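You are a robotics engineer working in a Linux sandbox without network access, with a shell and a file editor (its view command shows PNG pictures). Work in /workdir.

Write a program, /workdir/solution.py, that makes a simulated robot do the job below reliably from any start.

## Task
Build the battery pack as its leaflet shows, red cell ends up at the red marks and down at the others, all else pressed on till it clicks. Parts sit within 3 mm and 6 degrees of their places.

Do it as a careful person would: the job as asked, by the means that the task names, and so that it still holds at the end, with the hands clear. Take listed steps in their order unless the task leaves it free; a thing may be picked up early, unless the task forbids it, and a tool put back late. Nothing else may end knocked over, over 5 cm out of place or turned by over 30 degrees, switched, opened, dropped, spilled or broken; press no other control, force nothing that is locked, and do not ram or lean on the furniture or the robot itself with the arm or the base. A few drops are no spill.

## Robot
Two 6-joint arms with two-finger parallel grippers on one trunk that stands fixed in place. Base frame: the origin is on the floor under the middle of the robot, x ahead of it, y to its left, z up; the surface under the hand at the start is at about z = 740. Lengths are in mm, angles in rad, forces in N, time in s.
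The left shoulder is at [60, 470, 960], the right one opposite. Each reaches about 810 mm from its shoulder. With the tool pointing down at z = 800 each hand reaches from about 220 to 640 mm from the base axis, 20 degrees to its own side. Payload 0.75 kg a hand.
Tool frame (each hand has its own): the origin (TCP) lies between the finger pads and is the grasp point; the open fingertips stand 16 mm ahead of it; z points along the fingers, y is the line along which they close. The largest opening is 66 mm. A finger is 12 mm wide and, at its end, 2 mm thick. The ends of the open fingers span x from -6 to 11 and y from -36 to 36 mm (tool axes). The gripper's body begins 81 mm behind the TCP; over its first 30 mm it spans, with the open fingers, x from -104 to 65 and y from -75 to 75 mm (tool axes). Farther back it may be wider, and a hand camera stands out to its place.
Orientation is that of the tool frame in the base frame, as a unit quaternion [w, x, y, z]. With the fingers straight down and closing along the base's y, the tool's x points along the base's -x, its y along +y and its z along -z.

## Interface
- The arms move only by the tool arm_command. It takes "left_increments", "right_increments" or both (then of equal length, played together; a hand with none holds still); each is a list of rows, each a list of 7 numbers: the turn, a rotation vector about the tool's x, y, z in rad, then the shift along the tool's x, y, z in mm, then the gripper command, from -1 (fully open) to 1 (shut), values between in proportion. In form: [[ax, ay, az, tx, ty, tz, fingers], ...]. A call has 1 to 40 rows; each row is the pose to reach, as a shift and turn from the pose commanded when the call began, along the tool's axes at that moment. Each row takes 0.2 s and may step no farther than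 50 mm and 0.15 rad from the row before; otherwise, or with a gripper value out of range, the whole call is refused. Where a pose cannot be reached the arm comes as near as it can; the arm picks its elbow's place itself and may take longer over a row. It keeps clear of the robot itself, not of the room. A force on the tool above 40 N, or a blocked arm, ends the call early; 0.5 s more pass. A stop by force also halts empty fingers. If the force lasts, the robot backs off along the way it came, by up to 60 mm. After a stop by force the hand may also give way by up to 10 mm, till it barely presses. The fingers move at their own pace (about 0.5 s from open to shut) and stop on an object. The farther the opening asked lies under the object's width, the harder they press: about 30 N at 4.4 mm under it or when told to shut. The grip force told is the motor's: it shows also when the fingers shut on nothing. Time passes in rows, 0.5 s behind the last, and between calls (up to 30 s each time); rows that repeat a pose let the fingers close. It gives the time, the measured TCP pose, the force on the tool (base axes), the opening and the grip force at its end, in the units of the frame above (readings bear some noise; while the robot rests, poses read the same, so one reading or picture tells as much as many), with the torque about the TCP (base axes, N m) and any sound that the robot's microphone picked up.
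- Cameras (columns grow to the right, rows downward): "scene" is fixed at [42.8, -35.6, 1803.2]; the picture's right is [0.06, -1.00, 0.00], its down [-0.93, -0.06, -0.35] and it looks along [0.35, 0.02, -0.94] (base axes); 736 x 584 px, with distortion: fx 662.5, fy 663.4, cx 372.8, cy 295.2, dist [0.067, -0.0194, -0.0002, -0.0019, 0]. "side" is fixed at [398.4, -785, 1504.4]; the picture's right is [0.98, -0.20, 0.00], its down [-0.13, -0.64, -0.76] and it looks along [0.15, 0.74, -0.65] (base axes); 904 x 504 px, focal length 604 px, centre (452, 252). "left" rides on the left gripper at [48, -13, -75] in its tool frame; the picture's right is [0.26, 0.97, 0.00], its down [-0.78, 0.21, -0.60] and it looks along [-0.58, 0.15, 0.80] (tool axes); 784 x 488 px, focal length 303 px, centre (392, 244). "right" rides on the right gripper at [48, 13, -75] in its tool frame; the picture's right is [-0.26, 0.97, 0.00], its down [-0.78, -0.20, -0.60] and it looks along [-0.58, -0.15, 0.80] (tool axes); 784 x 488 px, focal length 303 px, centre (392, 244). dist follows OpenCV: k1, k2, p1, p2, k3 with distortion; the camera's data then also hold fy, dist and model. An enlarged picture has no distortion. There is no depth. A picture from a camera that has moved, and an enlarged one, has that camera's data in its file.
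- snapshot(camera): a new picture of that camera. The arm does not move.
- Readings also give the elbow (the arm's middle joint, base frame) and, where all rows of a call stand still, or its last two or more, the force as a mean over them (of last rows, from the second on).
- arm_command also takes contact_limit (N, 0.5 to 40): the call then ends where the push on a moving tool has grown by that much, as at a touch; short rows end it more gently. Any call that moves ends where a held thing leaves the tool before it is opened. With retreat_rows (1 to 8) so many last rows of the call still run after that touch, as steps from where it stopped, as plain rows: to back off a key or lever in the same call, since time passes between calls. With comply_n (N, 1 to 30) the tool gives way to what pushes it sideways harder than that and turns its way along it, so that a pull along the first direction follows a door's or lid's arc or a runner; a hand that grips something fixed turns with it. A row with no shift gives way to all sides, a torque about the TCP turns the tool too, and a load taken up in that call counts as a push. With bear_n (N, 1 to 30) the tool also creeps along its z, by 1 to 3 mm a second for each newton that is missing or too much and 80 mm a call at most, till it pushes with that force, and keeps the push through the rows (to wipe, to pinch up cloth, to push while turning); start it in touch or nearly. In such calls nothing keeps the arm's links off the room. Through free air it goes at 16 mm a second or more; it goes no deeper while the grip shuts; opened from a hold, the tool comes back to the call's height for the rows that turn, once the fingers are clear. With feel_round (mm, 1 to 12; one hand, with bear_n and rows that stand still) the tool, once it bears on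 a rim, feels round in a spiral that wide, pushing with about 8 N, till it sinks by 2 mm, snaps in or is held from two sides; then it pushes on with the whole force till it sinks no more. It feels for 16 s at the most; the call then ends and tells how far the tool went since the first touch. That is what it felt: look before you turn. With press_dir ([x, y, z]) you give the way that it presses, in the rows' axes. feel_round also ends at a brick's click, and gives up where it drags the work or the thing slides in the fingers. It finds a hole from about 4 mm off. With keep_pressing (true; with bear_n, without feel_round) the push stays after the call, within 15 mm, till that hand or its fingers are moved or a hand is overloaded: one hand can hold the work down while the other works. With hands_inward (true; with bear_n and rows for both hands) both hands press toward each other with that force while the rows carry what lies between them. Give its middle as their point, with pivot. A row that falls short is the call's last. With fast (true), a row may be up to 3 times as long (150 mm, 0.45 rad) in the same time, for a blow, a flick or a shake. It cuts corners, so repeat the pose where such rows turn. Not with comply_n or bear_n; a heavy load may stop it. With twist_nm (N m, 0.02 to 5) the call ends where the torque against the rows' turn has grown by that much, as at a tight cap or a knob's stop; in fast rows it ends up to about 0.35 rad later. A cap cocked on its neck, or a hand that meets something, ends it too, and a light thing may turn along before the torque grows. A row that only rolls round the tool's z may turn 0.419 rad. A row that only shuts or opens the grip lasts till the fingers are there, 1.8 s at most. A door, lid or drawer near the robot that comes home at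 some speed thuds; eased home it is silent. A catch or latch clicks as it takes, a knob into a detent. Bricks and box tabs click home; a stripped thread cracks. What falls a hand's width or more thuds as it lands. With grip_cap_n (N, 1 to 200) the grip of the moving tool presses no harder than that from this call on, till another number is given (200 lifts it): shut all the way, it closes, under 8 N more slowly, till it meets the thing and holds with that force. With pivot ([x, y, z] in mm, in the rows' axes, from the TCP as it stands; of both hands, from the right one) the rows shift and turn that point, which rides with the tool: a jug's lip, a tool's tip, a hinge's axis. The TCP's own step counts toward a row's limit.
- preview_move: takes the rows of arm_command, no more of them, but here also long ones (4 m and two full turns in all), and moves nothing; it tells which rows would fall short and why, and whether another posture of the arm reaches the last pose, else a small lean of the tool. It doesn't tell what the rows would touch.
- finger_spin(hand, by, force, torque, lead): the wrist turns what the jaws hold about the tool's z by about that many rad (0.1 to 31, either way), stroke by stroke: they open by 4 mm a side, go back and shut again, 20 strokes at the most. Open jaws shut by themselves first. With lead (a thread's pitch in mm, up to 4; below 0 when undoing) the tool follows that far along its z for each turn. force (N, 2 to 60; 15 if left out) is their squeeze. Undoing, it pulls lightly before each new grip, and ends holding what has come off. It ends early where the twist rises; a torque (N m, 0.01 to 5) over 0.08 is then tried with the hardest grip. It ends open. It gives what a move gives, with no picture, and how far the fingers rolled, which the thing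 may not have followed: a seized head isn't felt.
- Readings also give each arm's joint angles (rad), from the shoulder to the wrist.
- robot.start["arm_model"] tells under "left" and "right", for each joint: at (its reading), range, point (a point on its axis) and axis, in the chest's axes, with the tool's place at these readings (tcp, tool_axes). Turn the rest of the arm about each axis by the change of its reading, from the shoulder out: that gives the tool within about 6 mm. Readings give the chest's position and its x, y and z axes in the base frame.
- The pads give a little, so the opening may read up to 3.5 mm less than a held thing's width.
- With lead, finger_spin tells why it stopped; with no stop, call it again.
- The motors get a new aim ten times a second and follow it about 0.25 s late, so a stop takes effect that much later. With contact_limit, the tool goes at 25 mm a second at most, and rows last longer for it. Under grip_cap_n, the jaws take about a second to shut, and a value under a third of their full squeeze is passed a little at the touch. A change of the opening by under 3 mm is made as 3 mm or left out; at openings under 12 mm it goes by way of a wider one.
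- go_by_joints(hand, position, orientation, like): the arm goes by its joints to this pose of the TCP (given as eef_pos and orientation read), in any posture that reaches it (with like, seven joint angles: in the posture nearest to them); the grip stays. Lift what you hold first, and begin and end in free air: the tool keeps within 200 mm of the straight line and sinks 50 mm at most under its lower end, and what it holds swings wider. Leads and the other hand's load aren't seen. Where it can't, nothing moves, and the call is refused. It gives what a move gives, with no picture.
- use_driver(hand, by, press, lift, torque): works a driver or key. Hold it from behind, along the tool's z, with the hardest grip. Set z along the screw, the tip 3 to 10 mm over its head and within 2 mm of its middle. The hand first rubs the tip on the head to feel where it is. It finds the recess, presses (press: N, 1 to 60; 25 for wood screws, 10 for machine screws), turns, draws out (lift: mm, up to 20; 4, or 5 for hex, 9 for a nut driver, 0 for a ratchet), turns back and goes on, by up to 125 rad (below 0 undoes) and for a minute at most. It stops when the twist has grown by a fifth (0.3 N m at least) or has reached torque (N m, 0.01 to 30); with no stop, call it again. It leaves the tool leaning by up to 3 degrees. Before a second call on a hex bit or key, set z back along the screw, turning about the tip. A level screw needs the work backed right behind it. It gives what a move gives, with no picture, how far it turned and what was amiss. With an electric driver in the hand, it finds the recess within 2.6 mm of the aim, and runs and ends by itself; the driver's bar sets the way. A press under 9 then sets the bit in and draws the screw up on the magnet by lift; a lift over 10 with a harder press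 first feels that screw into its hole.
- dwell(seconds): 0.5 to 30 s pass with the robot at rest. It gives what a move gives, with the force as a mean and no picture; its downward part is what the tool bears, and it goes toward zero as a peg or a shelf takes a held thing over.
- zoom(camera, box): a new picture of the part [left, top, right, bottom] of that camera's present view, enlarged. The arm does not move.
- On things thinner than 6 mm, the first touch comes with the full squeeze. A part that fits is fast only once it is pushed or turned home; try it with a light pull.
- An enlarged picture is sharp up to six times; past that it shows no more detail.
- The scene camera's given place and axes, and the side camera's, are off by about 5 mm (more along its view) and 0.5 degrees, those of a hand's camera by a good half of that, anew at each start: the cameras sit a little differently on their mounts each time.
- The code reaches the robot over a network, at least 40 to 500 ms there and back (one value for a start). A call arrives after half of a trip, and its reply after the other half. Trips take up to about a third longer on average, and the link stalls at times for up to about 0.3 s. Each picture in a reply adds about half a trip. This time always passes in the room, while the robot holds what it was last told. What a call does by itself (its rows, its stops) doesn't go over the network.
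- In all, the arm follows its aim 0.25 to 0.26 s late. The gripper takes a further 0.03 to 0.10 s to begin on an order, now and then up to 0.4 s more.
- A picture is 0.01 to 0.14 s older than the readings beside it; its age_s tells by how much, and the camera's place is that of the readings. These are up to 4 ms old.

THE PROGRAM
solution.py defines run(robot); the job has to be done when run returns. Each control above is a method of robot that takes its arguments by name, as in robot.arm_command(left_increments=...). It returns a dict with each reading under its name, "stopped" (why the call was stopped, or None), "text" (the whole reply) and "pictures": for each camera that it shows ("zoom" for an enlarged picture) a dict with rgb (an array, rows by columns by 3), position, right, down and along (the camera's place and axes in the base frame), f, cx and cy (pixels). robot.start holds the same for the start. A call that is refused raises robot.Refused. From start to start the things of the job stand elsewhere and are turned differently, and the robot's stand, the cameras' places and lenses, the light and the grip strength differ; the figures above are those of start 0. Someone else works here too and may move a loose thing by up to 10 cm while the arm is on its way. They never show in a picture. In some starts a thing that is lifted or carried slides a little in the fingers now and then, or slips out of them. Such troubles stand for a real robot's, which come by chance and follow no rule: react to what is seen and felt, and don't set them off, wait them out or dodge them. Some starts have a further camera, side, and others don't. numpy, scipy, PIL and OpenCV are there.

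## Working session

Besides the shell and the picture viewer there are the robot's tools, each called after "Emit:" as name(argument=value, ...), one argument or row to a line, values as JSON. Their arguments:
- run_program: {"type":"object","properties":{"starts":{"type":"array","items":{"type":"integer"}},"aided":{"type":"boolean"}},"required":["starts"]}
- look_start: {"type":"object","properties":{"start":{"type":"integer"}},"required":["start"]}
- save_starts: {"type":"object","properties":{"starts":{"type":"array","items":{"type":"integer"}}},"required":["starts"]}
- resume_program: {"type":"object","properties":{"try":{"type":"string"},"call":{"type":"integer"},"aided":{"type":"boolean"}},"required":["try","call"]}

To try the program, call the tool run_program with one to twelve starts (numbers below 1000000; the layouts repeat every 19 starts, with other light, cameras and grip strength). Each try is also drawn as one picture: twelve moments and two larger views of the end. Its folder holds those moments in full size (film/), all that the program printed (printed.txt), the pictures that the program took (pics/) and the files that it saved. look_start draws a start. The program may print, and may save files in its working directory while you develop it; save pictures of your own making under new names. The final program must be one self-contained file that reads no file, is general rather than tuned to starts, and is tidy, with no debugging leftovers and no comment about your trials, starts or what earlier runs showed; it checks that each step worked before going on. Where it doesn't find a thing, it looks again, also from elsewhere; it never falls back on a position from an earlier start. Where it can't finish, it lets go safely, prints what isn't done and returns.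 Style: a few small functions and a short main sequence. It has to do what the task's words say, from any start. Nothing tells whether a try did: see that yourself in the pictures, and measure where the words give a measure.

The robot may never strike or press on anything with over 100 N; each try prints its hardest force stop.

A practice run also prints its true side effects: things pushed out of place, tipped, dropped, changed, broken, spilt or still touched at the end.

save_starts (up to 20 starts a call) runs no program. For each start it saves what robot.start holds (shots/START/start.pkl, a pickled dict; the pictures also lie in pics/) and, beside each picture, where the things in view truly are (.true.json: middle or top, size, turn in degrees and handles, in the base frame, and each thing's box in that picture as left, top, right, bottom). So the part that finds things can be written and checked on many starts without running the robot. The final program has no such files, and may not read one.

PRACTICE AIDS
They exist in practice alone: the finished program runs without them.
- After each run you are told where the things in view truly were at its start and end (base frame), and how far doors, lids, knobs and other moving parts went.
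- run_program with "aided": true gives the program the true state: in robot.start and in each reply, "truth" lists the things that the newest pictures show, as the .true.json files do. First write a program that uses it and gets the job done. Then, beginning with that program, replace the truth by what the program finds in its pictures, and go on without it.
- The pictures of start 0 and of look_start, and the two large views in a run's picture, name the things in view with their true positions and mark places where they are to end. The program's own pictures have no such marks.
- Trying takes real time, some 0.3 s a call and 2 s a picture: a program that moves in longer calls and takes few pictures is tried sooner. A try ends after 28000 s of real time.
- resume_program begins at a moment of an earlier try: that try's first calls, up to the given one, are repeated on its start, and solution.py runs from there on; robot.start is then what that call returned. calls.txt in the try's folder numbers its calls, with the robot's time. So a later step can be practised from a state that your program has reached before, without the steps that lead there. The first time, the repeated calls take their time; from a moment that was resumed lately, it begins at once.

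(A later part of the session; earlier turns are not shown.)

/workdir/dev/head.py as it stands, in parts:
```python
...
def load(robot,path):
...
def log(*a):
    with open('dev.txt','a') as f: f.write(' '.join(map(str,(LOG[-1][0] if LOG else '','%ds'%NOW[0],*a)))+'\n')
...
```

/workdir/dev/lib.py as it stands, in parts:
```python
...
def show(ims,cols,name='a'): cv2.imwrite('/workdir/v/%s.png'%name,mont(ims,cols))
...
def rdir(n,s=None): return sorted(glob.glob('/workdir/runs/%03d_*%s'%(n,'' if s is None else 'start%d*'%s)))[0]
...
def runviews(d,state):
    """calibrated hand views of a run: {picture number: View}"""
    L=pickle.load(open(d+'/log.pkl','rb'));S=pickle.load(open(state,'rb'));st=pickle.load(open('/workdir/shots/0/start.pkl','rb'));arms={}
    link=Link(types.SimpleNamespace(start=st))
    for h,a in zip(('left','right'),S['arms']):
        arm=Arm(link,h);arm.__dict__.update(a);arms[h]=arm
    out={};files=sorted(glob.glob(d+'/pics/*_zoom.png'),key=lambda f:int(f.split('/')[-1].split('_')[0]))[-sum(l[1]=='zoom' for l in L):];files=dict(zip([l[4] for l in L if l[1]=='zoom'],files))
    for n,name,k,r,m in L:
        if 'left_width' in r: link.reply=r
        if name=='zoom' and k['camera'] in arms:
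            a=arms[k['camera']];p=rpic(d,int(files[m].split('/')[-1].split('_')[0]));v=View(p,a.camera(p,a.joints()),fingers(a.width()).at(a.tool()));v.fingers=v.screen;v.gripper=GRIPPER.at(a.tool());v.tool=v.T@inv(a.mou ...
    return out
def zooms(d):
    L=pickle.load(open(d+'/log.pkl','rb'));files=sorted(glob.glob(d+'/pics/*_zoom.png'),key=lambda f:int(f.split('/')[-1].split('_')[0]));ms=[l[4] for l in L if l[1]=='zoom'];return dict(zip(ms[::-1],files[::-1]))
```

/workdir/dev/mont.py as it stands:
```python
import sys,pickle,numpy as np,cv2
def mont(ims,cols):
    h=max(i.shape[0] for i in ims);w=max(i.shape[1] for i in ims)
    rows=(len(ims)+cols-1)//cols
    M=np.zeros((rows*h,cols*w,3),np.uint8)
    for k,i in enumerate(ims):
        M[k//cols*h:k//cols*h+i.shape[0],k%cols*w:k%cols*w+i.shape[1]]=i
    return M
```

```bash
cd /workdir; cat src/b_fit.py; cat src/h_work.py
```

```text
# ---------------------------------------------------------------- fitting shapes to pictures

class View:
    """A picture, its camera's pose, and what may stand in the way. Back takes a held part to where it was at the time."""

    back = np.eye(4)

    def __init__(self, picture, T=None, screen=NOTHING):
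        self.rgb, self.f = picture["rgb"], picture["f"]
        self.centre = np.array([picture["cx"], picture["cy"]]) - .5
        self.size = np.array(self.rgb.shape[1::-1])
        self.T = camera_pose(picture) if T is None else T
        self.screen = screen

    def tone(self):
        return cv2.GaussianBlur(np.log(self.rgb.astype(np.float32) + 25), (0, 0), 1.0)

    def around(self, point, radius):
        """The part of the view within so many millimetres of a point."""
        uv, r = self.project(point), radius * self.scale(point)
        low = (uv - r).clip(0, self.size - 16).astype(int)
        high = (uv + r).clip(low + 16, self.size).astype(int)
        cx, cy = self.centre + .5 - low
        return View(dict(rgb=self.rgb[low[1]:high[1], low[0]:high[0]], f=self.f, cx=cx, cy=cy), self.T, self.screen)

    def project(self, points):
        local = apply(inv(self.T), points)
        return local[..., :2] / local[..., 2:].clip(1) * self.f + self.centre

    def cast(self, uv, height):
        """Where the rays through these pixels meet a level plane."""
        uv = np.asarray(uv, float)
        rays = np.concatenate([(uv - self.centre) / self.f, np.ones_like(uv[..., :1])], -1) @ self.T[:3, :3].T
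        return self.T[:3, 3] + rays * (height - self.T[2, 3]) / rays[..., 2:]

    def scale(self, point):
        """Pixels per millimetre at a point."""
        return self.f / max(apply(inv(self.T), point)[2], 1)

    def paint(self, shape):
        """For each pixel, the number of the shape's solid that it shows, or -1."""
        canvas = np.full(self.size[::-1], -1, np.int16)
        for i in np.argsort([corners[:, 2].max() for corners, _, _ in shape.solids]):
            hull = cv2.convexHull(self.project(shape.solids[i][0]).clip(-9999, 9999).astype(np.float32))
            cv2.fillConvexPoly(canvas, hull.round().astype(np.int32), int(i))
        return canvas

    def edges(self, shape, T, screen=NOTHING):
        """The edge pieces in sight: point on the shape, pixel, normal, length in pixels."""
        e, eye = shape.edges, apply(inv(T), self.T[:3, 3])
        sight = unit(eye - e[:, :3])
        a, b = (sight * e[:, 6:9]).sum(1), (sight * e[:, 9:12]).sum(1)
        e = e[((a * b < 0) & (e[:, 13] < 2)) | ((e[:, 13] > 0) & (np.minimum(a, b) > .1 * e[:, 13]))]
        uv = self.project(apply(T, e[:, :3]))
        along = self.project(apply(T, e[:, :3] + e[:, 3:6] * e[:, 12:13])) - uv
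        keep = ((uv > 3) & (uv < self.size - 4)).all(1)
        keep[keep] = ~hidden(e[keep, :3], eye, shape.solids)
        keep[keep] = ~hidden(apply(T, e[keep, :3]), self.T[:3, 3], self.screen.solids + screen.solids, .1)
        return e[keep, :3], uv[keep], unit(along[keep]) @ [[0, 1], [-1, 0]], norm(along[keep], axis=1)

    def nearest_edge(self, uv, normal, length, reach):
        """How far along each normal the likeliest edge lies, and how clear it is (0 to 1)."""
        steps = np.arange(-np.ceil(reach) - 2, np.ceil(reach) + 3)
        across = uv[:, None] + steps[:, None] * normal[:, None]
        along = (normal @ [[0, -1], [1, 0]] * length[:, None])[:, None]
        profile = sum(cv2.remap(self.tone, (across + k * along).astype(np.float32), None, cv2.INTER_LINEAR,
                                borderMode=cv2.BORDER_REPLICATE) for k in np.linspace(-.4, .4, 5)) / 5
        slope = norm(profile[:, 2:] - profile[:, :-2], axis=2)
        before, peak, after = slope[:, :-2], slope[:, 1:-1], slope[:, 2:]
        clear = peak ** 2 / (peak ** 2 + .1 ** 2) * (peak >= np.maximum(before, after))
        offset = steps[2:-2] + ((before - after) / np.minimum(before - 2 * peak + after, -1e-6) / 2).clip(-1, 1)
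        best = (clear * peak ** .25 * np.exp(-(offset / reach) ** 2)).argmax(1)
        rows = np.arange(len(uv))
        return offset[rows, best], clear[rows, best]

    def edge_maps(self, shrink):
        """How clearly an edge with each of eight normals shows, in a picture so much smaller."""
        tone = cv2.resize(self.tone, None, fx=1 / shrink, fy=1 / shrink, interpolation=cv2.INTER_AREA)
        gx, gy = (cv2.Sobel(tone, cv2.CV_32F, i, 1 - i) / 4 for i in (1, 0))
        xx, xy, yy = ((a * b).sum(2) for a, b in ((gx, gx), (gx, gy), (gy, gy)))
        maps = [((xx - yy) * np.cos(2 * a) + 2 * xy * np.sin(2 * a) - .4 * (xx + yy)).clip(0) / (xx + yy + .02)
                for a in np.arange(8) * np.pi / 8]
        return [cv2.GaussianBlur(m.astype(np.float32), (0, 0), 1.0) for m in maps]


def camera_pose(picture):
    axes = np.c_[picture["right"], picture["down"], picture["along"]]
    return pose(Rotation.from_matrix(axes).as_matrix(), picture["position"])


def spread(turn, slide, axes=np.eye(3)):
    """Information matrix for a pose known to so many degrees and millimetres about and along these axes."""
    A = np.kron(np.eye(2), axes)
    return A @ np.diag(1 / np.r_[np.ones(3) * turn * DEG, np.ones(3) * slide] ** 2) @ A.T


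def own_axes(info, T):
    A = np.kron(np.eye(2), T[:3, :3])
    return A.T @ info @ A


class Match:
    """The edge pieces of a shape, paired with the edges that a view shows within some millimetres of them."""

    def __init__(self, view, shape, T, reach, screen=NOTHING):
        self.view, (self.points, uv, self.normal, self.length) = view, view.edges(shape, T, screen)
        if len(uv):
            self.scale = view.scale(apply(T, self.points.mean(0)))
            self.reach = max(reach * self.scale, 2.5)
            offset, self.clear = view.nearest_edge(uv, self.normal, self.length, self.reach)
            self.target = (uv * self.normal).sum(1) + offset

    def weigh(self, T):
        """What the pairs tell of a pose: information, pull, length of edges met and of all edges."""
        if len(self.points) < 6:
            return np.zeros((6, 6)), np.zeros(6), 0, 1e-6
        local, normal, sigma = inv(self.view.T) @ T, self.normal, .4 + .1 * self.scale
        p = apply(local, self.points)
        miss = self.target - (self.view.project(apply(T, self.points)) * normal).sum(1)
        grad = np.c_[normal, -(normal * p[:, :2]).sum(1) / p[:, 2]] * self.view.f / p[:, 2:] @ local[:3, :3]
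        J, met = np.c_[np.cross(self.points, grad), grad], self.clear * self.length / self.scale
        w = met / 5 / sigma ** 2 / (1 + (miss / (.4 * self.reach)) ** 2) ** 2
        return J.T @ (J * w[:, None]), J.T @ (miss * w), met @ np.exp(-(miss / (2 * sigma)) ** 2), self.length.sum() / self.scale


def refine(views, shape, T, prior, info, reaches=(2.5, 1.6, 1, .6, .4)):
    """Pull a shape's pose onto the edges in the views. Gives pose, share of edges found, information."""
    info = own_axes(info, prior)
    for reach in reaches:
        matches = [Match(view, shape, T, reach) for view in views]
        for _ in range(3):
            seen, pull, met, total = map(sum, zip(*(match.weigh(T) for match in matches)))
            T = T @ untwist(np.linalg.solve(seen + info, pull - info @ twist(inv(prior) @ T)))
    return T, met / max(total, 40), seen


def best_fit(fits, habit=0):
    """The fit that finds most of its edges; the first one is favoured by habit."""
    return max(enumerate(fits), key=lambda item: item[1][1] + habit * (item[0] == 0))[1]


def line_up(views, pair, priors):
    """Fit two things to views from several places; all cameras but the first may be a little off.

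    Priors hold a pose and an information matrix for each thing. Gives the share of the second
    thing's edges that at least two of the views show.
    """
    def placed(i, k):
        return views[k].back @ pair[i].T if i else pair[i].T

    free = pair + views[1:]
    priors = priors + [(view.T, spread(.35, 1.5)) for view in views[1:]]
    infos, slots = [own_axes(info, T) for T, info in priors], np.eye(6 * len(free)).reshape(len(free), 6, -1)
    for reach in (3, 2.2, 1.6, 1, .6, .4):
        matches = {(i, k): Match(view, thing.kind.shape, placed(i, k), reach, pair[1 - i].kind.shape.at(placed(1 - i, k)))
                   for i, thing in enumerate(pair) for k, view in enumerate(views)}
        for _ in range(3):
            known, shares = block_diag(*infos), []
            pulls = -known @ np.concatenate([twist(inv(T) @ item.T) for item, (T, _) in zip(free, priors)])
            for (i, k), match in matches.items():
                seen, pull, met, total = match.weigh(placed(i, k))
                A = slots[i] - (k > 0) * adjoint(inv(placed(i, k)) @ views[k].T) @ slots[k + 1]
                known, pulls = known + A.T @ seen @ A, pulls + A.T @ pull
                shares += [(met + 10) / (total + 20)] * i
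            for item, step in zip(free, np.linalg.solve(known, pulls).reshape(-1, 6)):
                item.T = item.T @ untwist(step)
    return sorted(shares)[-2]


def sweep(views, shape, guesses, radius, count, axes=(X, Y)):
    """Slide guessed poses along two axes by up to radius. Gives the few that suit all the views best."""
    middle = apply(guesses[0], shape.edges[:, :3].mean(0))
    steps = np.linspace(-radius, radius, 2 * int(min(radius * 1.5, 80)) + 1)
    offsets = np.dstack(np.meshgrid(steps, steps)) @ np.array(axes)
    scores = np.zeros((len(guesses), len(steps), len(steps)), np.float32)
    for view in views:
        shrink = max(view.scale(middle) / 2, 1)
        moves = ((view.project(middle + offsets) - view.project(middle)) / shrink).clip(-200, 200)
        r = int(abs(moves).max()) + 1
        maps = [np.pad(m, r + 1) for m in view.edge_maps(shrink)]
        for total, T in zip(scores, guesses):
            _, uv, normal, length = view.edges(shape, T)
            kinds = np.round(np.arctan2(normal[:, 1], normal[:, 0]) * 8 / np.pi).astype(int) % 8
            weights, score = length / (length.sum() + 20 * view.scale(middle)), np.zeros((2 * r + 1,) * 2, np.float32)
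            for (u, v), kind, w in zip(np.round((uv + .5) / shrink + .5).astype(int), kinds, np.float32(weights)):
                score += w * maps[kind][v:v + 2 * r + 1, u:u + 2 * r + 1]
            total += cv2.remap(score, np.float32(moves + r), None, cv2.INTER_LINEAR)
    tops = np.argwhere(scores >= [cv2.dilate(total, np.ones((5, 5))) for total in scores])
    return [pose(at=offsets[i, j]) @ guesses[k] for k, i, j in tops[np.argsort(-scores[tuple(tops.T)])[:count]]]
# ---------------------------------------------------------------- the job

class Job(Bench):
    """The moves that build the pack. Each raises a Setback where it finds that it has not worked."""

    carried = None

    def doubt(self, thing, reason, surely=False):
        """A setback after which the part is rather looked for elsewhere; one on the pack only if it is surely not to be had."""
        if surely or not thing.perched:
            thing.perched = False
            self.doubts.append(thing)
        return Setback(f"the {thing.kind.name} {reason}")

    def approach(self, choose):
        """Go over the part of the best plan and look at it, till the plan fits what is seen."""
        for _ in range(4):
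            plan = choose()
            arm, thing, before, middle = plan.arm, plan.thing, plan.thing.T, plan.thing.middle()
            above = aimed(raised(overhead(plan.start @ plan.grip, thing.kind, plan.grip, self.room().ceiling), 15), thing.top())
            if plan.score == NEVER:
                arm = self.arms[int(middle[1] < 0)]
                above = facing(middle, arm.heading(middle), 35 * DEG, 0, 170)
            self.park(self.other(arm))
            arm.travel(above, self.heights())
            view = arm.look(middle, norm(thing.kind.size) / 2 + 25)
            if self.locate(thing, view) <= .45:
                self.failed.append(plan.start @ plan.grip)
                raise self.doubt(thing, "is not where it was", True)
            change = between(before, thing.T, thing.kind.middle)
            if norm(change[:3]) < (10 if thing.kind is CELL else 6) * DEG and norm(change[3:]) < 5:
                if plan.score == NEVER:
                    raise self.doubt(thing, "is out of reach", True)
                return plan, inv(before) @ plan.start, view
        raise self.doubt(thing, "is not seen clearly")

    def take(self, choose):
        """Pick up a part. Gives the plan that it is held by."""
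        plan, turn, view = self.approach(choose)
        arm, thing, kind, ceiling = plan.arm, plan.thing, plan.thing.kind, self.room().ceiling
        arm.opening = min(plan.width + 2 * PLAY, 66)
        arm.move(overhead(thing.T @ turn @ plan.grip, kind, plan.grip, ceiling - 20))
        arm.lower(thing.T @ turn @ plan.grip, stop=28)
        near = arm.look(thing.middle(), norm(kind.size) / 2 + 12)
        near.screen += self.surroundings(thing)
        if refine([near], kind.shape, thing.T, thing.T, spread(3, 3))[1] < .35:
            raise self.doubt(thing, "is gone")
        thing.T = refine([view, near], kind.shape, thing.T, thing.T, spread(3, 3))[0]
        self.failed.append(thing.T @ turn @ plan.grip)
        if arm.lower(self.failed[-1], tolerance=1.5) > 3:
            raise Setback(f"the fingers do not get down to the {kind.name}")
        arm.grip(8 if kind.small and not plan.final else 200)
        if arm.width() < 3:
            raise self.doubt(thing, "is not between the fingers")
        plan.grip, self.carried, thing.perched = kind.squared(inv(thing.T @ turn) @ arm.tool()), plan, False
        arm.load = kind.shape.at(inv(plan.grip))
        arm.rise(overhead(arm.tool(), kind, plan.grip, ceiling)[2, 3] - arm.tool()[2, 3])
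        self.check_hold(plan)
        self.failed.pop()
        return plan

    def check_hold(self, plan):
        if plan.arm.width() < 3:
            self.carried, plan.arm.load = None, NOTHING
            raise Setback(f"the {plan.thing.kind.name} is not in the fingers")
        plan.thing.T = plan.arm.tool() @ inv(plan.grip)

    def carry(self, plan):
        room = self.room(plan.thing)
        plan.arm.travel(overhead(plan.tool(), plan.thing.kind, plan.grip, room.ceiling), room.heights)
        self.check_hold(plan)

    def regrip(self, plan):
        """Check that a part can still reach its seat as it now lies in the fingers, and turn it where that is easier."""
        kind = plan.thing.kind
        held = kind.held_by([kind.squared(plan.grip)], [plan.width - PLAY], [0])
        options = self.room(plan.thing).rate(held, plan.end, slack=kind.drop + 3, margin=.04)
        scores = options.scores[self.arms.index(plan.arm), :, 0]
        if scores.max() == NEVER:
            self.failed.append(plan.tool())
            raise Setback(f"the {kind.name} has slid too far in the fingers")
        best = 0 if scores[0] > scores.max() - 1 else scores.argmax()
        plan.end, plan.gap = options.poses[best], options.gaps[best, 0]
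        return best > 0

    def let_go(self, plan):
        plan.arm.set_fingers(max(plan.width, plan.arm.width()) + 2 * PLAY)
        self.carried, plan.arm.load = None, NOTHING
        plan.arm.rise(max(self.room().ceiling - apply(plan.arm.tool(), TIP)[2], 40))
        plan.arm.set_fingers(NARROW)

    def lay_down(self, plan):
        """Put a held part on a free place."""
        arm, thing = plan.arm, plan.thing
        self.carry(plan)
        view, before = arm.look(thing.middle(), norm(thing.kind.size) / 2 + 15), thing.T
        if self.find_part([view], thing, in_fingers(arm.tool(), thing.T)) < .5:
            thing.T = before
        plan.grip = inv(thing.T) @ arm.tool()
        if arm.lower(raised(plan.tool(), -1.5), gate=1.5, tolerance=3) > 20:
            self.failed.append(plan.tool())
            raise Setback(f"there is no room to lay down the {thing.kind.name}")
        thing.T = arm.tool() @ inv(plan.grip)
        self.let_go(plan)
        thing.T = shift(*between(plan.end, thing.T, thing.kind.middle)[3:5]) @ plan.end

    def watch(self, arm, thing, place, lookouts, count):
        """Views of a part and its place: by the hand that works there, and by the other one from so many lookouts."""
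        watcher, spot, views = self.other(arm), (thing.middle() + place[:3, 3]) / 2, []
        radius = max(norm(spot - place[:3, 3]) + 25, .6 * norm(thing.kind.size), 42)
        for T in lookouts[:count]:
            watcher.travel(T, self.heights())
            views.append((watcher.look(spot, radius), arm.tool()))
        for view, tool in views * bool(self.carried):
            view.back = tool @ inv(arm.tool())
        lookouts[:count] = lookouts[:count][::-1]
        return [arm.look(spot, radius)] + [view for view, _ in views]

    def aim_at_seat(self, plan, lookouts, count):
        """See how the held part lies over its seat, and correct the plan by that."""
        arm, thing, seat = plan.arm, plan.thing, inv(self.holder.T) @ plan.end
        for count, enough in ((count, .45), (2, .38)):
            views = self.watch(arm, thing, plan.end, lookouts, count)
            self.check_hold(plan)
            if self.sight(views, thing, in_fingers(arm.tool(), thing.T)) > enough:
                plan.end, plan.grip = self.holder.T @ seat, inv(thing.T) @ arm.tool()
                arm.load = thing.kind.shape.at(inv(plan.grip))
                return
        raise Setback(f"the {thing.kind.name} is not seen over its place")

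    def descend(self, plan, lookouts, count):
        """Bring a held part down through the narrow places on its way, as far as it goes without force."""
        arm, kind, before = plan.arm, plan.thing.kind, plan.end[:3, 3]
        self.aim_at_seat(plan, lookouts, count)
        if self.regrip(plan) or norm(plan.end[:3, 3] - before) > 7:
            self.park(self.other(arm))
            self.carry(plan)
            lookouts[:] = self.lookouts(arm, plan.tool(), plan.thing, plan.end)
            self.aim_at_seat(plan, lookouts, count)
        for gate in kind.gates:
            if plan.height() > gate + 16:
                if arm.lower(plan.tool(), plan.nose(), gate + 10, gate) > gate + 16:
                    return
                self.aim_at_seat(plan, lookouts, count)
            arm.lower(plan.tool(), plan.nose(), plan.gap if kind.drop else gate - 1, gate, kind.leeway)

    def insert(self, plan):
        """Bring a held part into its seat, pressing it home unless it is a cell."""
        arm, thing, kind, clicks = plan.arm, plan.thing, plan.thing.kind, self.link.clicks
        self.carry(plan)
        lookouts, lead = self.lookouts(arm, plan.tool(), thing, plan.end), kind.gates[-1]
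        for attempt in range(6):
            self.descend(plan, lookouts, 2 if attempt > 1 or kind in (BOARD, LID) else 1)
            inside = max(kind.drop + 2.5, plan.gap + 1)
            if kind is not CELL and self.link.clicks == clicks:
                self.aim_at_seat(plan, lookouts, 1)
                centred = norm(arm.miss(plan.tool(), plan.nose())[3:5]) < (1.6 if kind is LID else 2.5)
                if centred and plan.height() < (inside if kind.drop else lead + 2):
                    arm.press(plan.tool(), TIP, 1 if kind is FUSE else 2.5)
            if self.link.clicks > clicks or plan.height() < inside and (kind is not LID or attempt > 1):
                break
            arm.rise(max(lead + 14 - plan.height(), 12))
        else:
            self.failed.append(plan.tool())
            raise Setback(f"the {kind.name} does not go in")
        self.let_go(plan)
        self.confirm(arm, thing, inv(self.holder.T) @ plan.end, lookouts, clicks)

    def inspect(self, arm, thing, seat, lookouts, clicked):
        """See how far a part that was let go is off its seat, from more places if it does not seem to be in it."""
        thing.perched = True
        for count in (1, 2):
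            thing.T = place = self.holder.T @ seat
            if count > 1:
                arm.travel(aimed(raised(arm.tool(), 40), thing.top()), self.heights())
            views = self.watch(arm, thing, place, lookouts, count)
            seen = self.sight(views, thing, in_seat(place)) > .4
            if not seen:
                thing.T = self.holder.T @ seat
            off = between(self.holder.T @ seat, thing.T, thing.kind.middle)
            if seen and norm(off[:2]) < 5 * DEG and norm(off[3:]) < 2.2:
                if thing.kind is CELL and any(red_on_top(view, thing) for view in views) != (seat[2, 2] > 0):
                    thing.T = thing.T @ ON_HEAD
                    raise Setback("the cell is the wrong way up")
                return off
        if not clicked and (not seen or norm(off[:2]) > 15 * DEG or norm(off[3:5]) > 4):
            raise Setback(f"the {thing.kind.name} is not in its place")
        return off

    def push_home(self, thing):
        """Press on a part's top with an edge of the shut fingertips. Gives the arm that did it."""
        kind, room = thing.kind, self.room(thing)
        crown = thing.middle() + thing.T[:3, :3] @ kind.crown + Z * kind.size[2] / 2
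        tools = [hand_pose(crown, heading * DEG, lean * DEG, roll) @ shift(-edge, 0, -TIP[2]) for heading, lean, (roll, edge)
                 in itertools.product(range(-90, 91, 15), (15, 22, 30, 40), ((0, 8.65), (np.pi, -1.4)))]
        scores = room.rate(kind.held_by(inv(thing.T) @ tools, [0] * len(tools), [0] * len(tools)), thing.T, slack=3).scores[:, 0]
        if scores.max() == NEVER:
            raise Setback(f"the top of the {kind.name} is out of reach")
        a, i = np.unravel_index(scores.argmax(), scores.shape)
        arm, point = self.arms[a], apply(inv(tools[i]), crown)
        self.park(self.other(arm))
        arm.set_fingers(0)
        arm.travel(raised(tools[i], 40), self.heights())
        arm.lower(tools[i], point, 1, 1)
        arm.press(raised(tools[i], -8), point, 2.5)
        arm.rise(40)
        arm.set_fingers(NARROW)
        return arm

    def confirm(self, arm, thing, seat, lookouts, clicks):
        """Push on a part till it has clicked, or a cell till it is down, and count it as built."""
        for pushes in range(3):
            clicked = self.link.clicks > clicks
            off = self.inspect(arm, thing, seat, lookouts, clicked)
            if off[5] < 2.2 and (clicked or thing.kind is CELL) or pushes == 2 and (clicked or off[5] < 1.2):
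                break
            if pushes == 2:
                raise Setback(f"the {thing.kind.name} does not go home")
            arm = self.push_home(thing)
            lookouts = self.lookouts(arm, raised(arm.tool(), -40), thing, thing.T)
        if norm(off[:3] * [1, 1, thing.kind is not CELL]) > 6 * DEG or norm(off[3:]) > 3:
            print(f"the {thing.kind.name} is in, but does not seem to sit square")
        if thing.kind is not CELL and not clicked:
            print(f"the {thing.kind.name} is down, but has not clicked")
        thing.T = self.holder.T @ seat
        self.loose.remove(thing)
        self.built.append(thing)
        self.level_pack()

    def clear_the_back(self):
        """Fetch the parts that the grown pack would bar the way to, and put back the holder if it had to go for that."""
        def aside(thing):
            seats = [self.site @ seat for kind, seat in STEPS if kind is thing.kind and thing in cut]
            there = Room(self.arms, self.survey.fixed).rate(thing.kind, seats[0], slack=thing.kind.drop) if seats else None
            return relay(thing, self.room(thing), self.barred(*(other for other in cut if other is not thing)), there)

        for _ in range(14):
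            cut = self.cut_off()
            if cut:
                first = min(cut, key=lambda thing: len(self.blockers(thing)))
                things = [other for other in self.blockers(first) if other not in cut] or [first]
                self.lay_down(self.take(lambda: max(map(aside, things), key=lambda plan: plan.score > NEVER)))
            elif norm(between(self.site, self.holder.T, HOLDER.middle) * [100, 100, 100, 1, 1, 1]) > 20:
                self.lay_down(self.take(lambda: self.plan([self.holder], self.site)))
            else:
                return
        raise Setback("the parts behind the holder do not come free")

    def fit(self, kind, seat):
        """Do one step of the leaflet, by way of a free place where no grip suits both ends."""
        def choose():
            things = [thing for thing in self.loose if thing.kind is kind]
            if not things:
                raise Setback(f"no {kind.name} is in sight")
            handy = ([thing for thing in things if thing.perched] or
                     [thing for thing in things if kind is not CELL or thing.T[2, 2] * seat[2, 2] > -.5] or things)
            plan = self.plan(handy, self.holder.T @ seat)
            return plan if plan.score > NEVER else max([plan] + self.make_way(plan.thing), key=lambda plan: plan.score)

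        for _ in range(6):
            plan = self.take(choose)
            if plan.final:
                return self.insert(plan)
            self.lay_down(plan)
        raise Setback(f"no grip suits the {kind.name}")

    def put_away(self):
        """Lay down what is held, and take both hands out of the way."""
        for arm in self.arms:
            if apply(arm.tool(), TIP)[2] < MAT + 120:
                if not self.carried or self.carried.arm is not arm:
                    arm.set_fingers(max(arm.opening, NARROW))
                arm.rise(MAT + 135 - apply(arm.tool(), TIP)[2])
        plan = self.carried
        if plan:
            self.park(self.other(plan.arm))
            kind, room = plan.thing.kind, self.room(plan.thing)
            places = room.free_places(kind, self.barred()) + [plan.start]
            options = room.rate(kind.held_by([plan.grip], [plan.width], [0]), places, slack=6)
            scores = options.scores[self.arms.index(plan.arm), :, 0]
            plan.end = options.poses[scores.argmax()] if scores.max() > NEVER else plan.start
            self.lay_down(plan)
        self.park(*self.arms)

    def persist(self, tries, action, *details):
        """Do something; after a setback, clear the hands, look over the table and try anew."""
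        for attempt in range(tries):
            try:
                if attempt:
                    self.put_away()
                if attempt and self.survey:
                    self.take_stock()
                return action(*details)
            except (Setback, self.robot.Refused) as setback:
                print("setback:", setback)
        raise Setback("too many setbacks")


def run(robot):
    job = Job(robot)
    try:
        job.persist(4, job.get_ready)
        job.persist(8, job.clear_the_back)
        for kind, seat in STEPS:
            job.persist(8, job.fit, kind, seat)
    except Setback:
        print("not done:", ", ".join(kind.name for kind, _ in STEPS[len(job.built):]))
    try:
        job.persist(4, job.put_away)
    except Setback:
        print("not done: clearing the hands")
```

```bash
cd /workdir; grep -h CALIBRATED runs/03[4-7]*/dev.txt /dev/null | wc -l; for d in runs/03[3-7]*; do s=${d##*start}; echo "$((s%19)) $s $(grep -h -E 'CALIBRATED' $d/dev.txt | head -1 | cut -c1-220)"; done | sort -n; cat runs/037_start159/dev.txt | head -20
cat > dev/c9.py <<'E'
from lib import *
r,s=map(int,sys.argv[1].split(':'));d=rdir(r,s)
L=pickle.load(open(d+'/log.pkl','rb'));Zs=zooms(d)
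ims=[]
for n,name,k,rep,m in L:
    if name=='zoom' and k['camera'] in('left','right'):
        im=cv2.imread(Zs[m]);im=cv2.resize(im,None,fx=.5,fy=.5,interpolation=cv2.INTER_AREA);cv2.putText(im,'%d %s'%(m,k['camera']),(5,18),0,.55,(0,0,255),2);ims.append(im)
        if len(ims)==16: break
show(ims,4)
E
cd dev; python c9.py 37:159
```

```text
43
0 114 79 93s CALIBRATED [-1.8 -0.4  0.3  2.1  2.4  0.7 -0.2 -0.1 -0.  -0.8  1.7  1.8] [ 1.8  0.5 -0.4 -2.2 -2.4 -1.9 -0.1  0.2  0.1  2.6  1.4 -2.8] [  0.    0.  -88.7] [512.  -22.2 751. ]
0 133 79 93s CALIBRATED [-1.9 -0.3  0.3  2.1  2.4  0.4  0.1 -0.3 -0.2  0.1 -2.3  0.3] [ 1.9  0.3 -0.2 -2.2 -2.5 -2.  -0.2  0.3  0.1  1.4 -0.5 -3.8] [  0.    0.  -88.7] [512.3 -22.  751. ]
0 152 75 111s CALIBRATED [-1.8 -0.4  0.4  2.1  2.4  0.6 -0.3 -0.1 -0.1 -0.6 -0.1 -1. ] [ 1.7  0.5 -0.3 -2.2 -2.4 -2.2 -0.  -0.1 -0.2  1.4  0.3  6.8] [  0.    0.  -88.7] [512.4 -22.3 751. ]
1 115 76 105s CALIBRATED [ 0.2  0.1  0.  -0.1  1.1  0.9  0.3  0.1  0.1 -2.3 -0.6 -0.6] [ 0.4  0.1 -0.2 -0.8  1.3  3.   0.2  0.2  0.2  1.3 -0.2 -0.1] [ -0.   -0.  -90.1] [505.1 -30.2 751. ]
1 153 73 111s CALIBRATED [ 0.2  0.   0.1 -0.1  1.1  1.   0.1 -0.1 -0.1 -0.4  1.3  1.7] [ 0.2  0.  -0.1 -0.8  1.3  2.4 -0.2 -0.2 -0.1 -0.4  0.3 -1.5] [ -0.   -0.  -90.1] [506.6 -30.5 751. ]
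2 116 80 89s CALIBRATED [-0.1 -0.2  0.2  1.4 -0.5 -4.8  0.2 -0.1 -0.1  5.2  1.2  4.3] [-0.5  0.1 -0.1  0.2  1.1  3.3  0.1 -0.1  0.1 -3.6 -1.6 -0.9] [ -0.   -0.  -90.2] [509.6 -32.2 751. ]
2 135 73 94s CALIBRATED [-0.2 -0.2  0.2  1.4 -0.5 -5.1  0.3  0.   0.1  0.7  1.2  1.6] [-0.4  0.1 -0.1  0.2  1.1  3.4 -0.3  0.1  0.1  0.4  1.2 -2.3] [ -0.   -0.  -90.2] [509.7 -33.1 751. ]
2 154 77 99s CALIBRATED [-0.3 -0.1  0.1  1.4 -0.5 -5.   0.1  0.1  0.2 -2.2 -0.4 -2.2] [-0.4  0.1 -0.   0.2  1.1  3.6 -0.  -0.1 -0.   2.2 -1.2 -1.3] [ -0.   -0.  -90.3] [509.9 -33.1 751. ]
3 117 79 91s CALIBRATED [ 0.5  0.4 -0.6 -1.4  1.5  2.3  0.1 -0.  -0.1  0.3  0.1 -4.6] [-0.7 -0.1  0.   2.7  0.7 -0.9 -0.1  0.   0.  -0.2  2.  -5.1] [  0.    0.  -89.9] [507.1 -28.4 751. ]
3 136 77 96s CALIBRATED [ 0.3  0.2 -0.4 -1.5  1.4  1.8  0.3  0.2  0.1 -1.7  0.2 -5.9] [-0.8 -0.2  0.   2.7  0.7 -0.5 -0.2  0.  -0.   1.7  0.9 -3.7] [ -0.   -0.  -90.1] [509.2 -28.6 751. ]
3 60 80 98s CALIBRATED [ 0.4  0.3 -0.5 -1.4  1.5  1.8 -0.1 -0.  -0.1  2.9  2.6 -1.4] [-0.9 -0.1 -0.   2.8  0.7 -0.7  0.3 -0.2 -0.2  2.1 -1.  -1.4] [  0.   0. -90.] [509.7 -27.5 751. ]
4 118 76 110s CALIBRATED [-0.5  0.1 -0.2  1.4  0.8 -1.4  0.2 -0.2 -0.1  1.8  2.2 -1.9] [ 0.7  0.   0.1 -1.2 -0.9  1.8  0.1  0.1  0.1  1.8  3.7  0. ] [  0.    0.  -89.7] [510.  -28.7 751. ]
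4 137 77 134s CALIBRATED [-0.7 -0.  -0.1  1.3  0.7 -1.1 -0.2 -0.1 -0.1  0.5  0.6  0.1] [ 0.6 -0.   0.1 -1.1 -0.9  1.9  0.1  0.1  0.1  0.4  0.2  0.7] [  0.    0.  -89.5] [511.8 -29.  751. ]
4 156 80 122s CALIBRATED [-0.7  0.  -0.2  1.3  0.8 -1.6  0.1  0.1  0.1  0.4 -0.8 -9.1] [ 0.6  0.1 -0.  -1.1 -0.8  1.9  0.3 -0.1 -0.  -0.8 -0.  -0.9] [  0.    0.  -89.7] [511.7 -28.7 751. ]
4 42 81 103s CALIBRATED [-0.6  0.1 -0.2  1.3  0.7 -1.4  0.  -0.   0.   0.4 -0.2 -1.5] [ 0.5 -0.   0.1 -1.2 -0.9  1.5 -0.1 -0.2 -0.1  0.   0.6 -4. ] [  0.    0.  -89.8] [512.2 -29.3 751. ]
4 80 77 102s CALIBRATED [-0.8  0.1 -0.2  1.4  0.8 -1.6 -0.3  0.1  0.1 -0.2 -2.3  3.5] [ 0.8  0.2 -0.3 -1.3 -0.8  1.9  0.3 -0.   0.  -0.1  0.6 -8.8] [  0.    0.  -89.5] [512.2 -28.4 751. ]
4 99 77 92s CALIBRATED [-0.5  0.1 -0.2  1.4  0.8 -1.7 -0.2  0.2  0.1  1.9 -0.6  4. ] [ 0.6  0.1  0.  -1.2 -0.8  2.4  0.1  0.   0.   0.5 -0.2 -5.9] [  0.    0.  -89.9] [510.  -29.7 751. ]
5 119 83 99s CALIBRATED [ 0.2 -0.1  0.3  0.9  0.4 -0.3  0.   0.1  0.1  0.1 -0.8  2.9] [ 0.4  0.6 -0.5 -2.   3.5 -1.1 -0.1 -0.3 -0.3  4.9  2.1 -1.7] [ -0.   -0.  -90.6] [503.  -84.3 751. ]
5 119 84 103s CALIBRATED [ 0.2 -0.1  0.3  0.9  0.4 -0.3  0.   0.1  0.1 -0.  -0.9  3. ] [ 0.4  0.5 -0.5 -2.1  3.4 -1.2 -0.1 -0.3 -0.3  4.9  1.6 -1.4] [ -0.   -0.  -90.6] [503.1 -84.3 751. ]
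5 138 79 105s CALIBRATED [ 0.1 -0.1  0.4  1.   0.4 -0.5 -0.2 -0.  -0.   0.8 -2.1  1. ] [ 0.4  0.5 -0.5 -2.   3.4 -1.1 -0.4  0.3  0.2 -1.9 -0.8 -0.7] [ -0.   -0.  -90.5] [503.9 -83.7 751. ]
6 101 75 108s CALIBRATED [-0.9  0.3 -0.  -0.6  0.9 -0.7  0.1  0.1  0.1  0.9  1.2 -2.2] [ 0.4  0.4 -0.6  1.6 -2.9 -2.1 -0.   0.3  0.1  1.8 -0.3 -2. ] [  0.    0.  -89.4] [517.2 -21.  751. ]
6 139 78 122s CALIBRATED [-0.9  0.2 -0.  -0.7  0.9 -1.  -0.3  0.1  0.   0.8 -0.1  3.7] [ 0.4  0.2 -0.5  1.7 -3.  -2.3  0.5  0.  -0.1  3.9  3.9  1.4] [  0.    0.  -89.4] [516.9 -20.8 751. ]
6 82 83 99s CALIBRATED [-1.1  0.1  0.1 -0.6  0.8 -0.6 -0.3 -0.3 -0.2 -1.5  3.3  4. ] [ 0.4  0.5 -0.8  1.6 -2.9 -2.8 -0.6 -0.2 -0.1 -2.3 -1.1 -0.7] [  0.    0.  -89.1] [518.6 -20.1 751. ]
7 159 
7 83 80 95s CALIBRATED [-0.7 -0.3  0.4  0.8  0.5 -2.8 -0.1 -0.1 -0.  -0.9 -2.  -0.5] [-0.8 -0.1  0.3  3.3 -1.4  0.4 -0.  -0.  -0.   1.4  1.9  4.9] [  0.    0.  -89.6] [511.6 -75.9 751. ]
8 122 83 100s CALIBRATED [ 1.8  0.5 -0.6 -3.5 -1.   3.5 -0.3  0.  -0.  -1.8 -0.9  1.1] [-1.3 -0.4  0.4  2.4  0.8  0.1 -0.1 -0.2 -0.2  1.1  0.4 -1.9] [ -0.   -0.  -90.8] [511.   17.7 751. ]
8 141 73 95s CALIBRATED [ 1.7  0.6 -0.5 -3.4 -1.   3.5 -0.2  0.1  0.   0.8  0.9 -1.5] [-1.2 -0.4  0.5  2.4  0.8 -0.1  0.1 -0.4 -0.3  2.3 -0.2  2.4] [ -0.   -0.  -90.9] [511.2  17.8 751. ]
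9 123 76 87s CALIBRATED [-0.7 -0.1  0.1  2.3 -0.3 -3.1 -0.1  0.1  0.1 -0.5  0.6 -2.1] [ 0.9  0.3 -0.2 -2.5 -0.1  0.5  0.1  0.1  0.1 -1.4  1.1 -1.7] [  0.    0.  -89.7] [511.  -31.2 751. ]
9 142 77 115s CALIBRATED [-0.6 -0.2  0.2  2.3 -0.3 -3.  -0.1 -0.   0.  -0.9 -0.3  3.7] [ 0.8  0.3 -0.2 -2.5 -0.1  0.9  0.4  0.2  0.2 -1.6  0.3  4.5] [  0.    0.  -89.8] [510.5 -31.5 751. ]
10 124 157 188s CALIBRATED [ 0.2  0.2 -0.2 -1.5 -0.4 -1.3 -0.1  0.1  0.1  0.9 -1.1 -0.7] [-2.2 -0.6  0.6  6.5 -1.5  0.  -0.1  0.1  0.   0.3  1.1  4.8] [  0.    0.  -89.8] [515.5 -26.3 751. ]
10 162 84 100s CALIBRATED [ 0.   0.3 -0.3 -1.6 -0.4 -1.8  0.1 -0.2 -0.1  0.7  0.6 -0.9] [-2.3 -0.8  0.7  6.5 -1.5  0.3 -0.1  0.1  0.1  0.7 -2.5 -3.4] [  0.    0.  -89.7] [517.2 -25.4 751. ]
10 67 150 182s CALIBRATED [ 0.3  0.3 -0.4 -1.5 -0.4 -1.1  0.2 -0.1 -0.  -2.6  3.  -2.2] [-2.1 -0.3  0.2  6.5 -1.5  0.7 -0.2 -0.  -0.   2.1 -2.  -2.7] [  0.    0.  -89.8] [514.7 -26.8 751. ]
11 125 77 126s CALIBRATED [ 1.9  0.1  0.  -5.  -0.5  3.  -0.   0.  -0.   0.6 -3.6 -3.7] [ 0.9 -0.   0.3 -2.1 -0.3 -0.3  0.1 -0.1 -0.1 -1.8  2.9  1.9] [  0.   0. -90.] [509.2 -29.7 751. ]
11 163 83 112s CALIBRATED [ 2.1  0.2 -0.1 -5.  -0.5  2.8 -0.1  0.3  0.2 -0.3  2.2  2.1] [ 0.8 -0.   0.3 -2.1 -0.3 -0.2  0.1 -0.2 -0.1 -1.5  2.5 -4.2] [ -0.   -0.  -90.2] [508.8 -30.1 751. ]
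12 164 76 117s CALIBRATED [-0.5  0.1 -0.4  1.2  1.3  3.5  0.3  0.2  0.1  0.3 -1.4 -3.1] [ 0.4 -0.   0.3 -0.4 -0.4 -2.5  0.2 -0.2 -0.1 -3.  -0.6  1.1] [  0.    0.  -89.4] [509.1 -28.7 751. ]
12 69 80 116s CALIBRATED [-0.6  0.1 -0.3  1.2  1.3  3.3 -0.2 -0.2 -0.2  0.3  1.7 -0.4] [ 0.4  0.1  0.1 -0.3 -0.4 -2.3 -0.2 -0.1 -0.1 -1.2  3.4 -3.2] [  0.    0.  -89.4] [510.2 -28.6 751. ]
13 127 76 95s CALIBRATED [ 0.6  0.5 -0.3 -3.2  2.7 -1.4 -0.2  0.1  0.1  3.5  0.  -1.2] [ 0.6 -0.   0.4 -0.8  0.4 -3.8 -0.   0.1 -0.   1.3  1.5 -1.2] [  0.    0.  -89.6] [505.4 -26.3 751. ]
13 146 77 104s CALIBRATED [ 0.8  0.6 -0.3 -3.2  2.8 -1.3 -0.1  0.1  0.1  0.1  1.4 -1.8] [ 0.7 -0.1  0.5 -0.7  0.4 -3.5 -0.  -0.1 -0.2  2.7  3.  -4.9] [  0.    0.  -89.7] [503.5 -26.5 751. ]
13 89 79 101s CALIBRATED [ 0.7  0.4 -0.2 -3.1  2.7 -1.1 -0.3 -0.1 -0.  -1.2  0.5 -2.1] [ 0.8  0.   0.3 -0.8  0.5 -3.8 -0.1 -0.1 -0.1 -1.4  0.5 -8.5] [  0.    0.  -89.7] [503.2 -26.6 751. ]
14 128 80 104s CALIBRATED [-1.5  0.2 -0.7  4.   0.7  1.7  0.1 -0.1 -0.1 -0.4  1.5  5.3] [-0.7  0.1  0.   1.7 -1.2 -2.2 -0.1 -0.1 -0.1 -1.1 -4.3  5.1] [  0.    0.  -89.8] [514.4 -29.9 751. ]
14 166 81 116s CALIBRATED [-1.4  0.2 -0.8  3.9  0.7  1.9  0.3  0.4  0.2 -1.1  1.  -5. ] [-0.8 -0.1  0.2  1.6 -1.3 -2.4  0.1 -0.3 -0.2 -2.1 -1.1  1.4] [  0.    0.  -89.9] [514.7 -30.2 751. ]
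14 71 72 111s CALIBRATED [-1.6  0.1 -0.6  3.9  0.6  1.9 -0.  -0.  -0.1  1.5  0.1  6.9] [-0.6 -0.1  0.3  1.7 -1.3 -2.1  0.  -0.  -0.1  1.8  0.8  2.7] [  0.    0.  -89.8] [516.4 -30.5 751. ]
15 148 76 102s CALIBRATED [ 0.4  0.2 -0.  -1.7  0.9 -0.8  0.2  0.1  0.1 -0.1 -0.5 -3.3] [-0.9 -0.1  0.   3.4  0.7  2.5 -0.2 -0.1 -0.   1.1 -1.4  1.1] [  0.    0.  -89.9] [507.3 -27.9 751. ]
15 72 81 107s CALIBRATED [ 0.5  0.2 -0.1 -1.7  0.9 -1.  -0.1 -0.1 -0.1 -0.   0.4  3. ] [-1.1 -0.2  0.2  3.5  0.7  2.4 -0.1 -0.2 -0.1 -0.3  1.8 -0. ] [ -0.   -0.  -90.2] [507.9 -28.  751. ]
15 91 72 91s CALIBRATED [ 0.5  0.1  0.  -1.7  0.8 -1.1  0.2  0.1  0.1 -3.3  2.7  5.6] [-1.  -0.2  0.1  3.4  0.7  2.6  0.2 -0.1  0.  -2.3 -2.2 -2.4] [  0.   0. -90.] [507.5 -27.5 751. ]
16 168 79 92s CALIBRATED [-0.  -0.1  0.   1.  -0.5  0.   0.2  0.1  0.1  0.   1.9  2. ] [ 0.9  0.3 -0.3 -2.8  0.4  0.3 -0.3  0.   0.   0.8  1.4 -1.1] [ -0.  -0. -90.] [510.2 -32.7 751. ]
16 73 76 96s CALIBRATED [-0.2  0.  -0.   1.  -0.5  0.2  0.   0.2  0.1  3.1  1.1 -3.3] [ 0.8  0.4 -0.3 -2.8  0.4 -0.  -0.2 -0.3 -0.2 -0.2 -2.1  0.9] [  0.    0.  -89.9] [511.9 -32.3 751. ]
17 150 81 97s CALIBRATED [-1.  -0.   0.   3.8 -0.2 -1.9  0.2 -0.2 -0.1 -1.1 -2.1 -2. ] [-0.4  0.  -0.1  0.2  1.2 -0.1  0.   0.2  0.1  0.2 -1.5 -1.9] [ -0.   -0.  -90.4] [508.7 -34.  751. ]
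17 169 78 96s CALIBRATED [-1.1 -0.1  0.1  3.8 -0.2 -2.1  0.2 -0.3 -0.2  1.1 -2.6 -1.7] [-0.3 -0.1  0.   0.1  1.2  0.5 -0.1 -0.  -0.   1.3 -1.4  1.4] [ -0.   -0.  -90.4] [509.1 -33.8 751. ]
17 74 81 96s CALIBRATED [-0.9 -0.1  0.1  3.9 -0.2 -2.1 -0.1 -0.2 -0.1 -0.2 -0.2 -7.9] [-0.5  0.  -0.   0.1  1.3  0.1 -0.1 -0.1 -0.1  0.7  2.2 -0.9] [ -0.   -0.  -90.5] [508.7 -34.2 751. ]
18 170 80 104s CALIBRATED [ 0.6  0.1 -0.2 -1.2 -0.1 -1.1 -0.2 -0.1 -0.  -3.4  0.2  4.9] [ 1.1  0.4 -0.6 -2.8  0.1 -0.2 -0.1  0.  -0.   3.7 -1.4 -8.5] [  0.    0.  -89.9] [510.6 -29.7 751. ]
18 75 78 97s CALIBRATED [ 0.5  0.1 -0.2 -1.3 -0.1 -1.2 -0.3  0.   0.1 -2.4  3.4 -2.6] [ 1.1  0.4 -0.6 -2.7  0.1 -0.  -0.2 -0.1 -0.1  1.4  2.9 -4.2] [  0.   0. -90.] [511.7 -29.8 751. ]
78 103s calibrate SETBACK the right camera's views of the holder disagree
78 103s get_ready SETBACK the right camera's views of the holder disagree
150 202s calibrate SETBACK the right camera's views of the holder disagree
150 202s get_ready SETBACK the right camera's views of the holder disagree
222 301s calibrate SETBACK the right camera's views of the holder disagree
222 301s get_ready SETBACK the right camera's views of the holder disagree
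294 398s calibrate SETBACK the right camera's views of the holder disagree
294 398s get_ready SETBACK the right camera's views of the holder disagree
```

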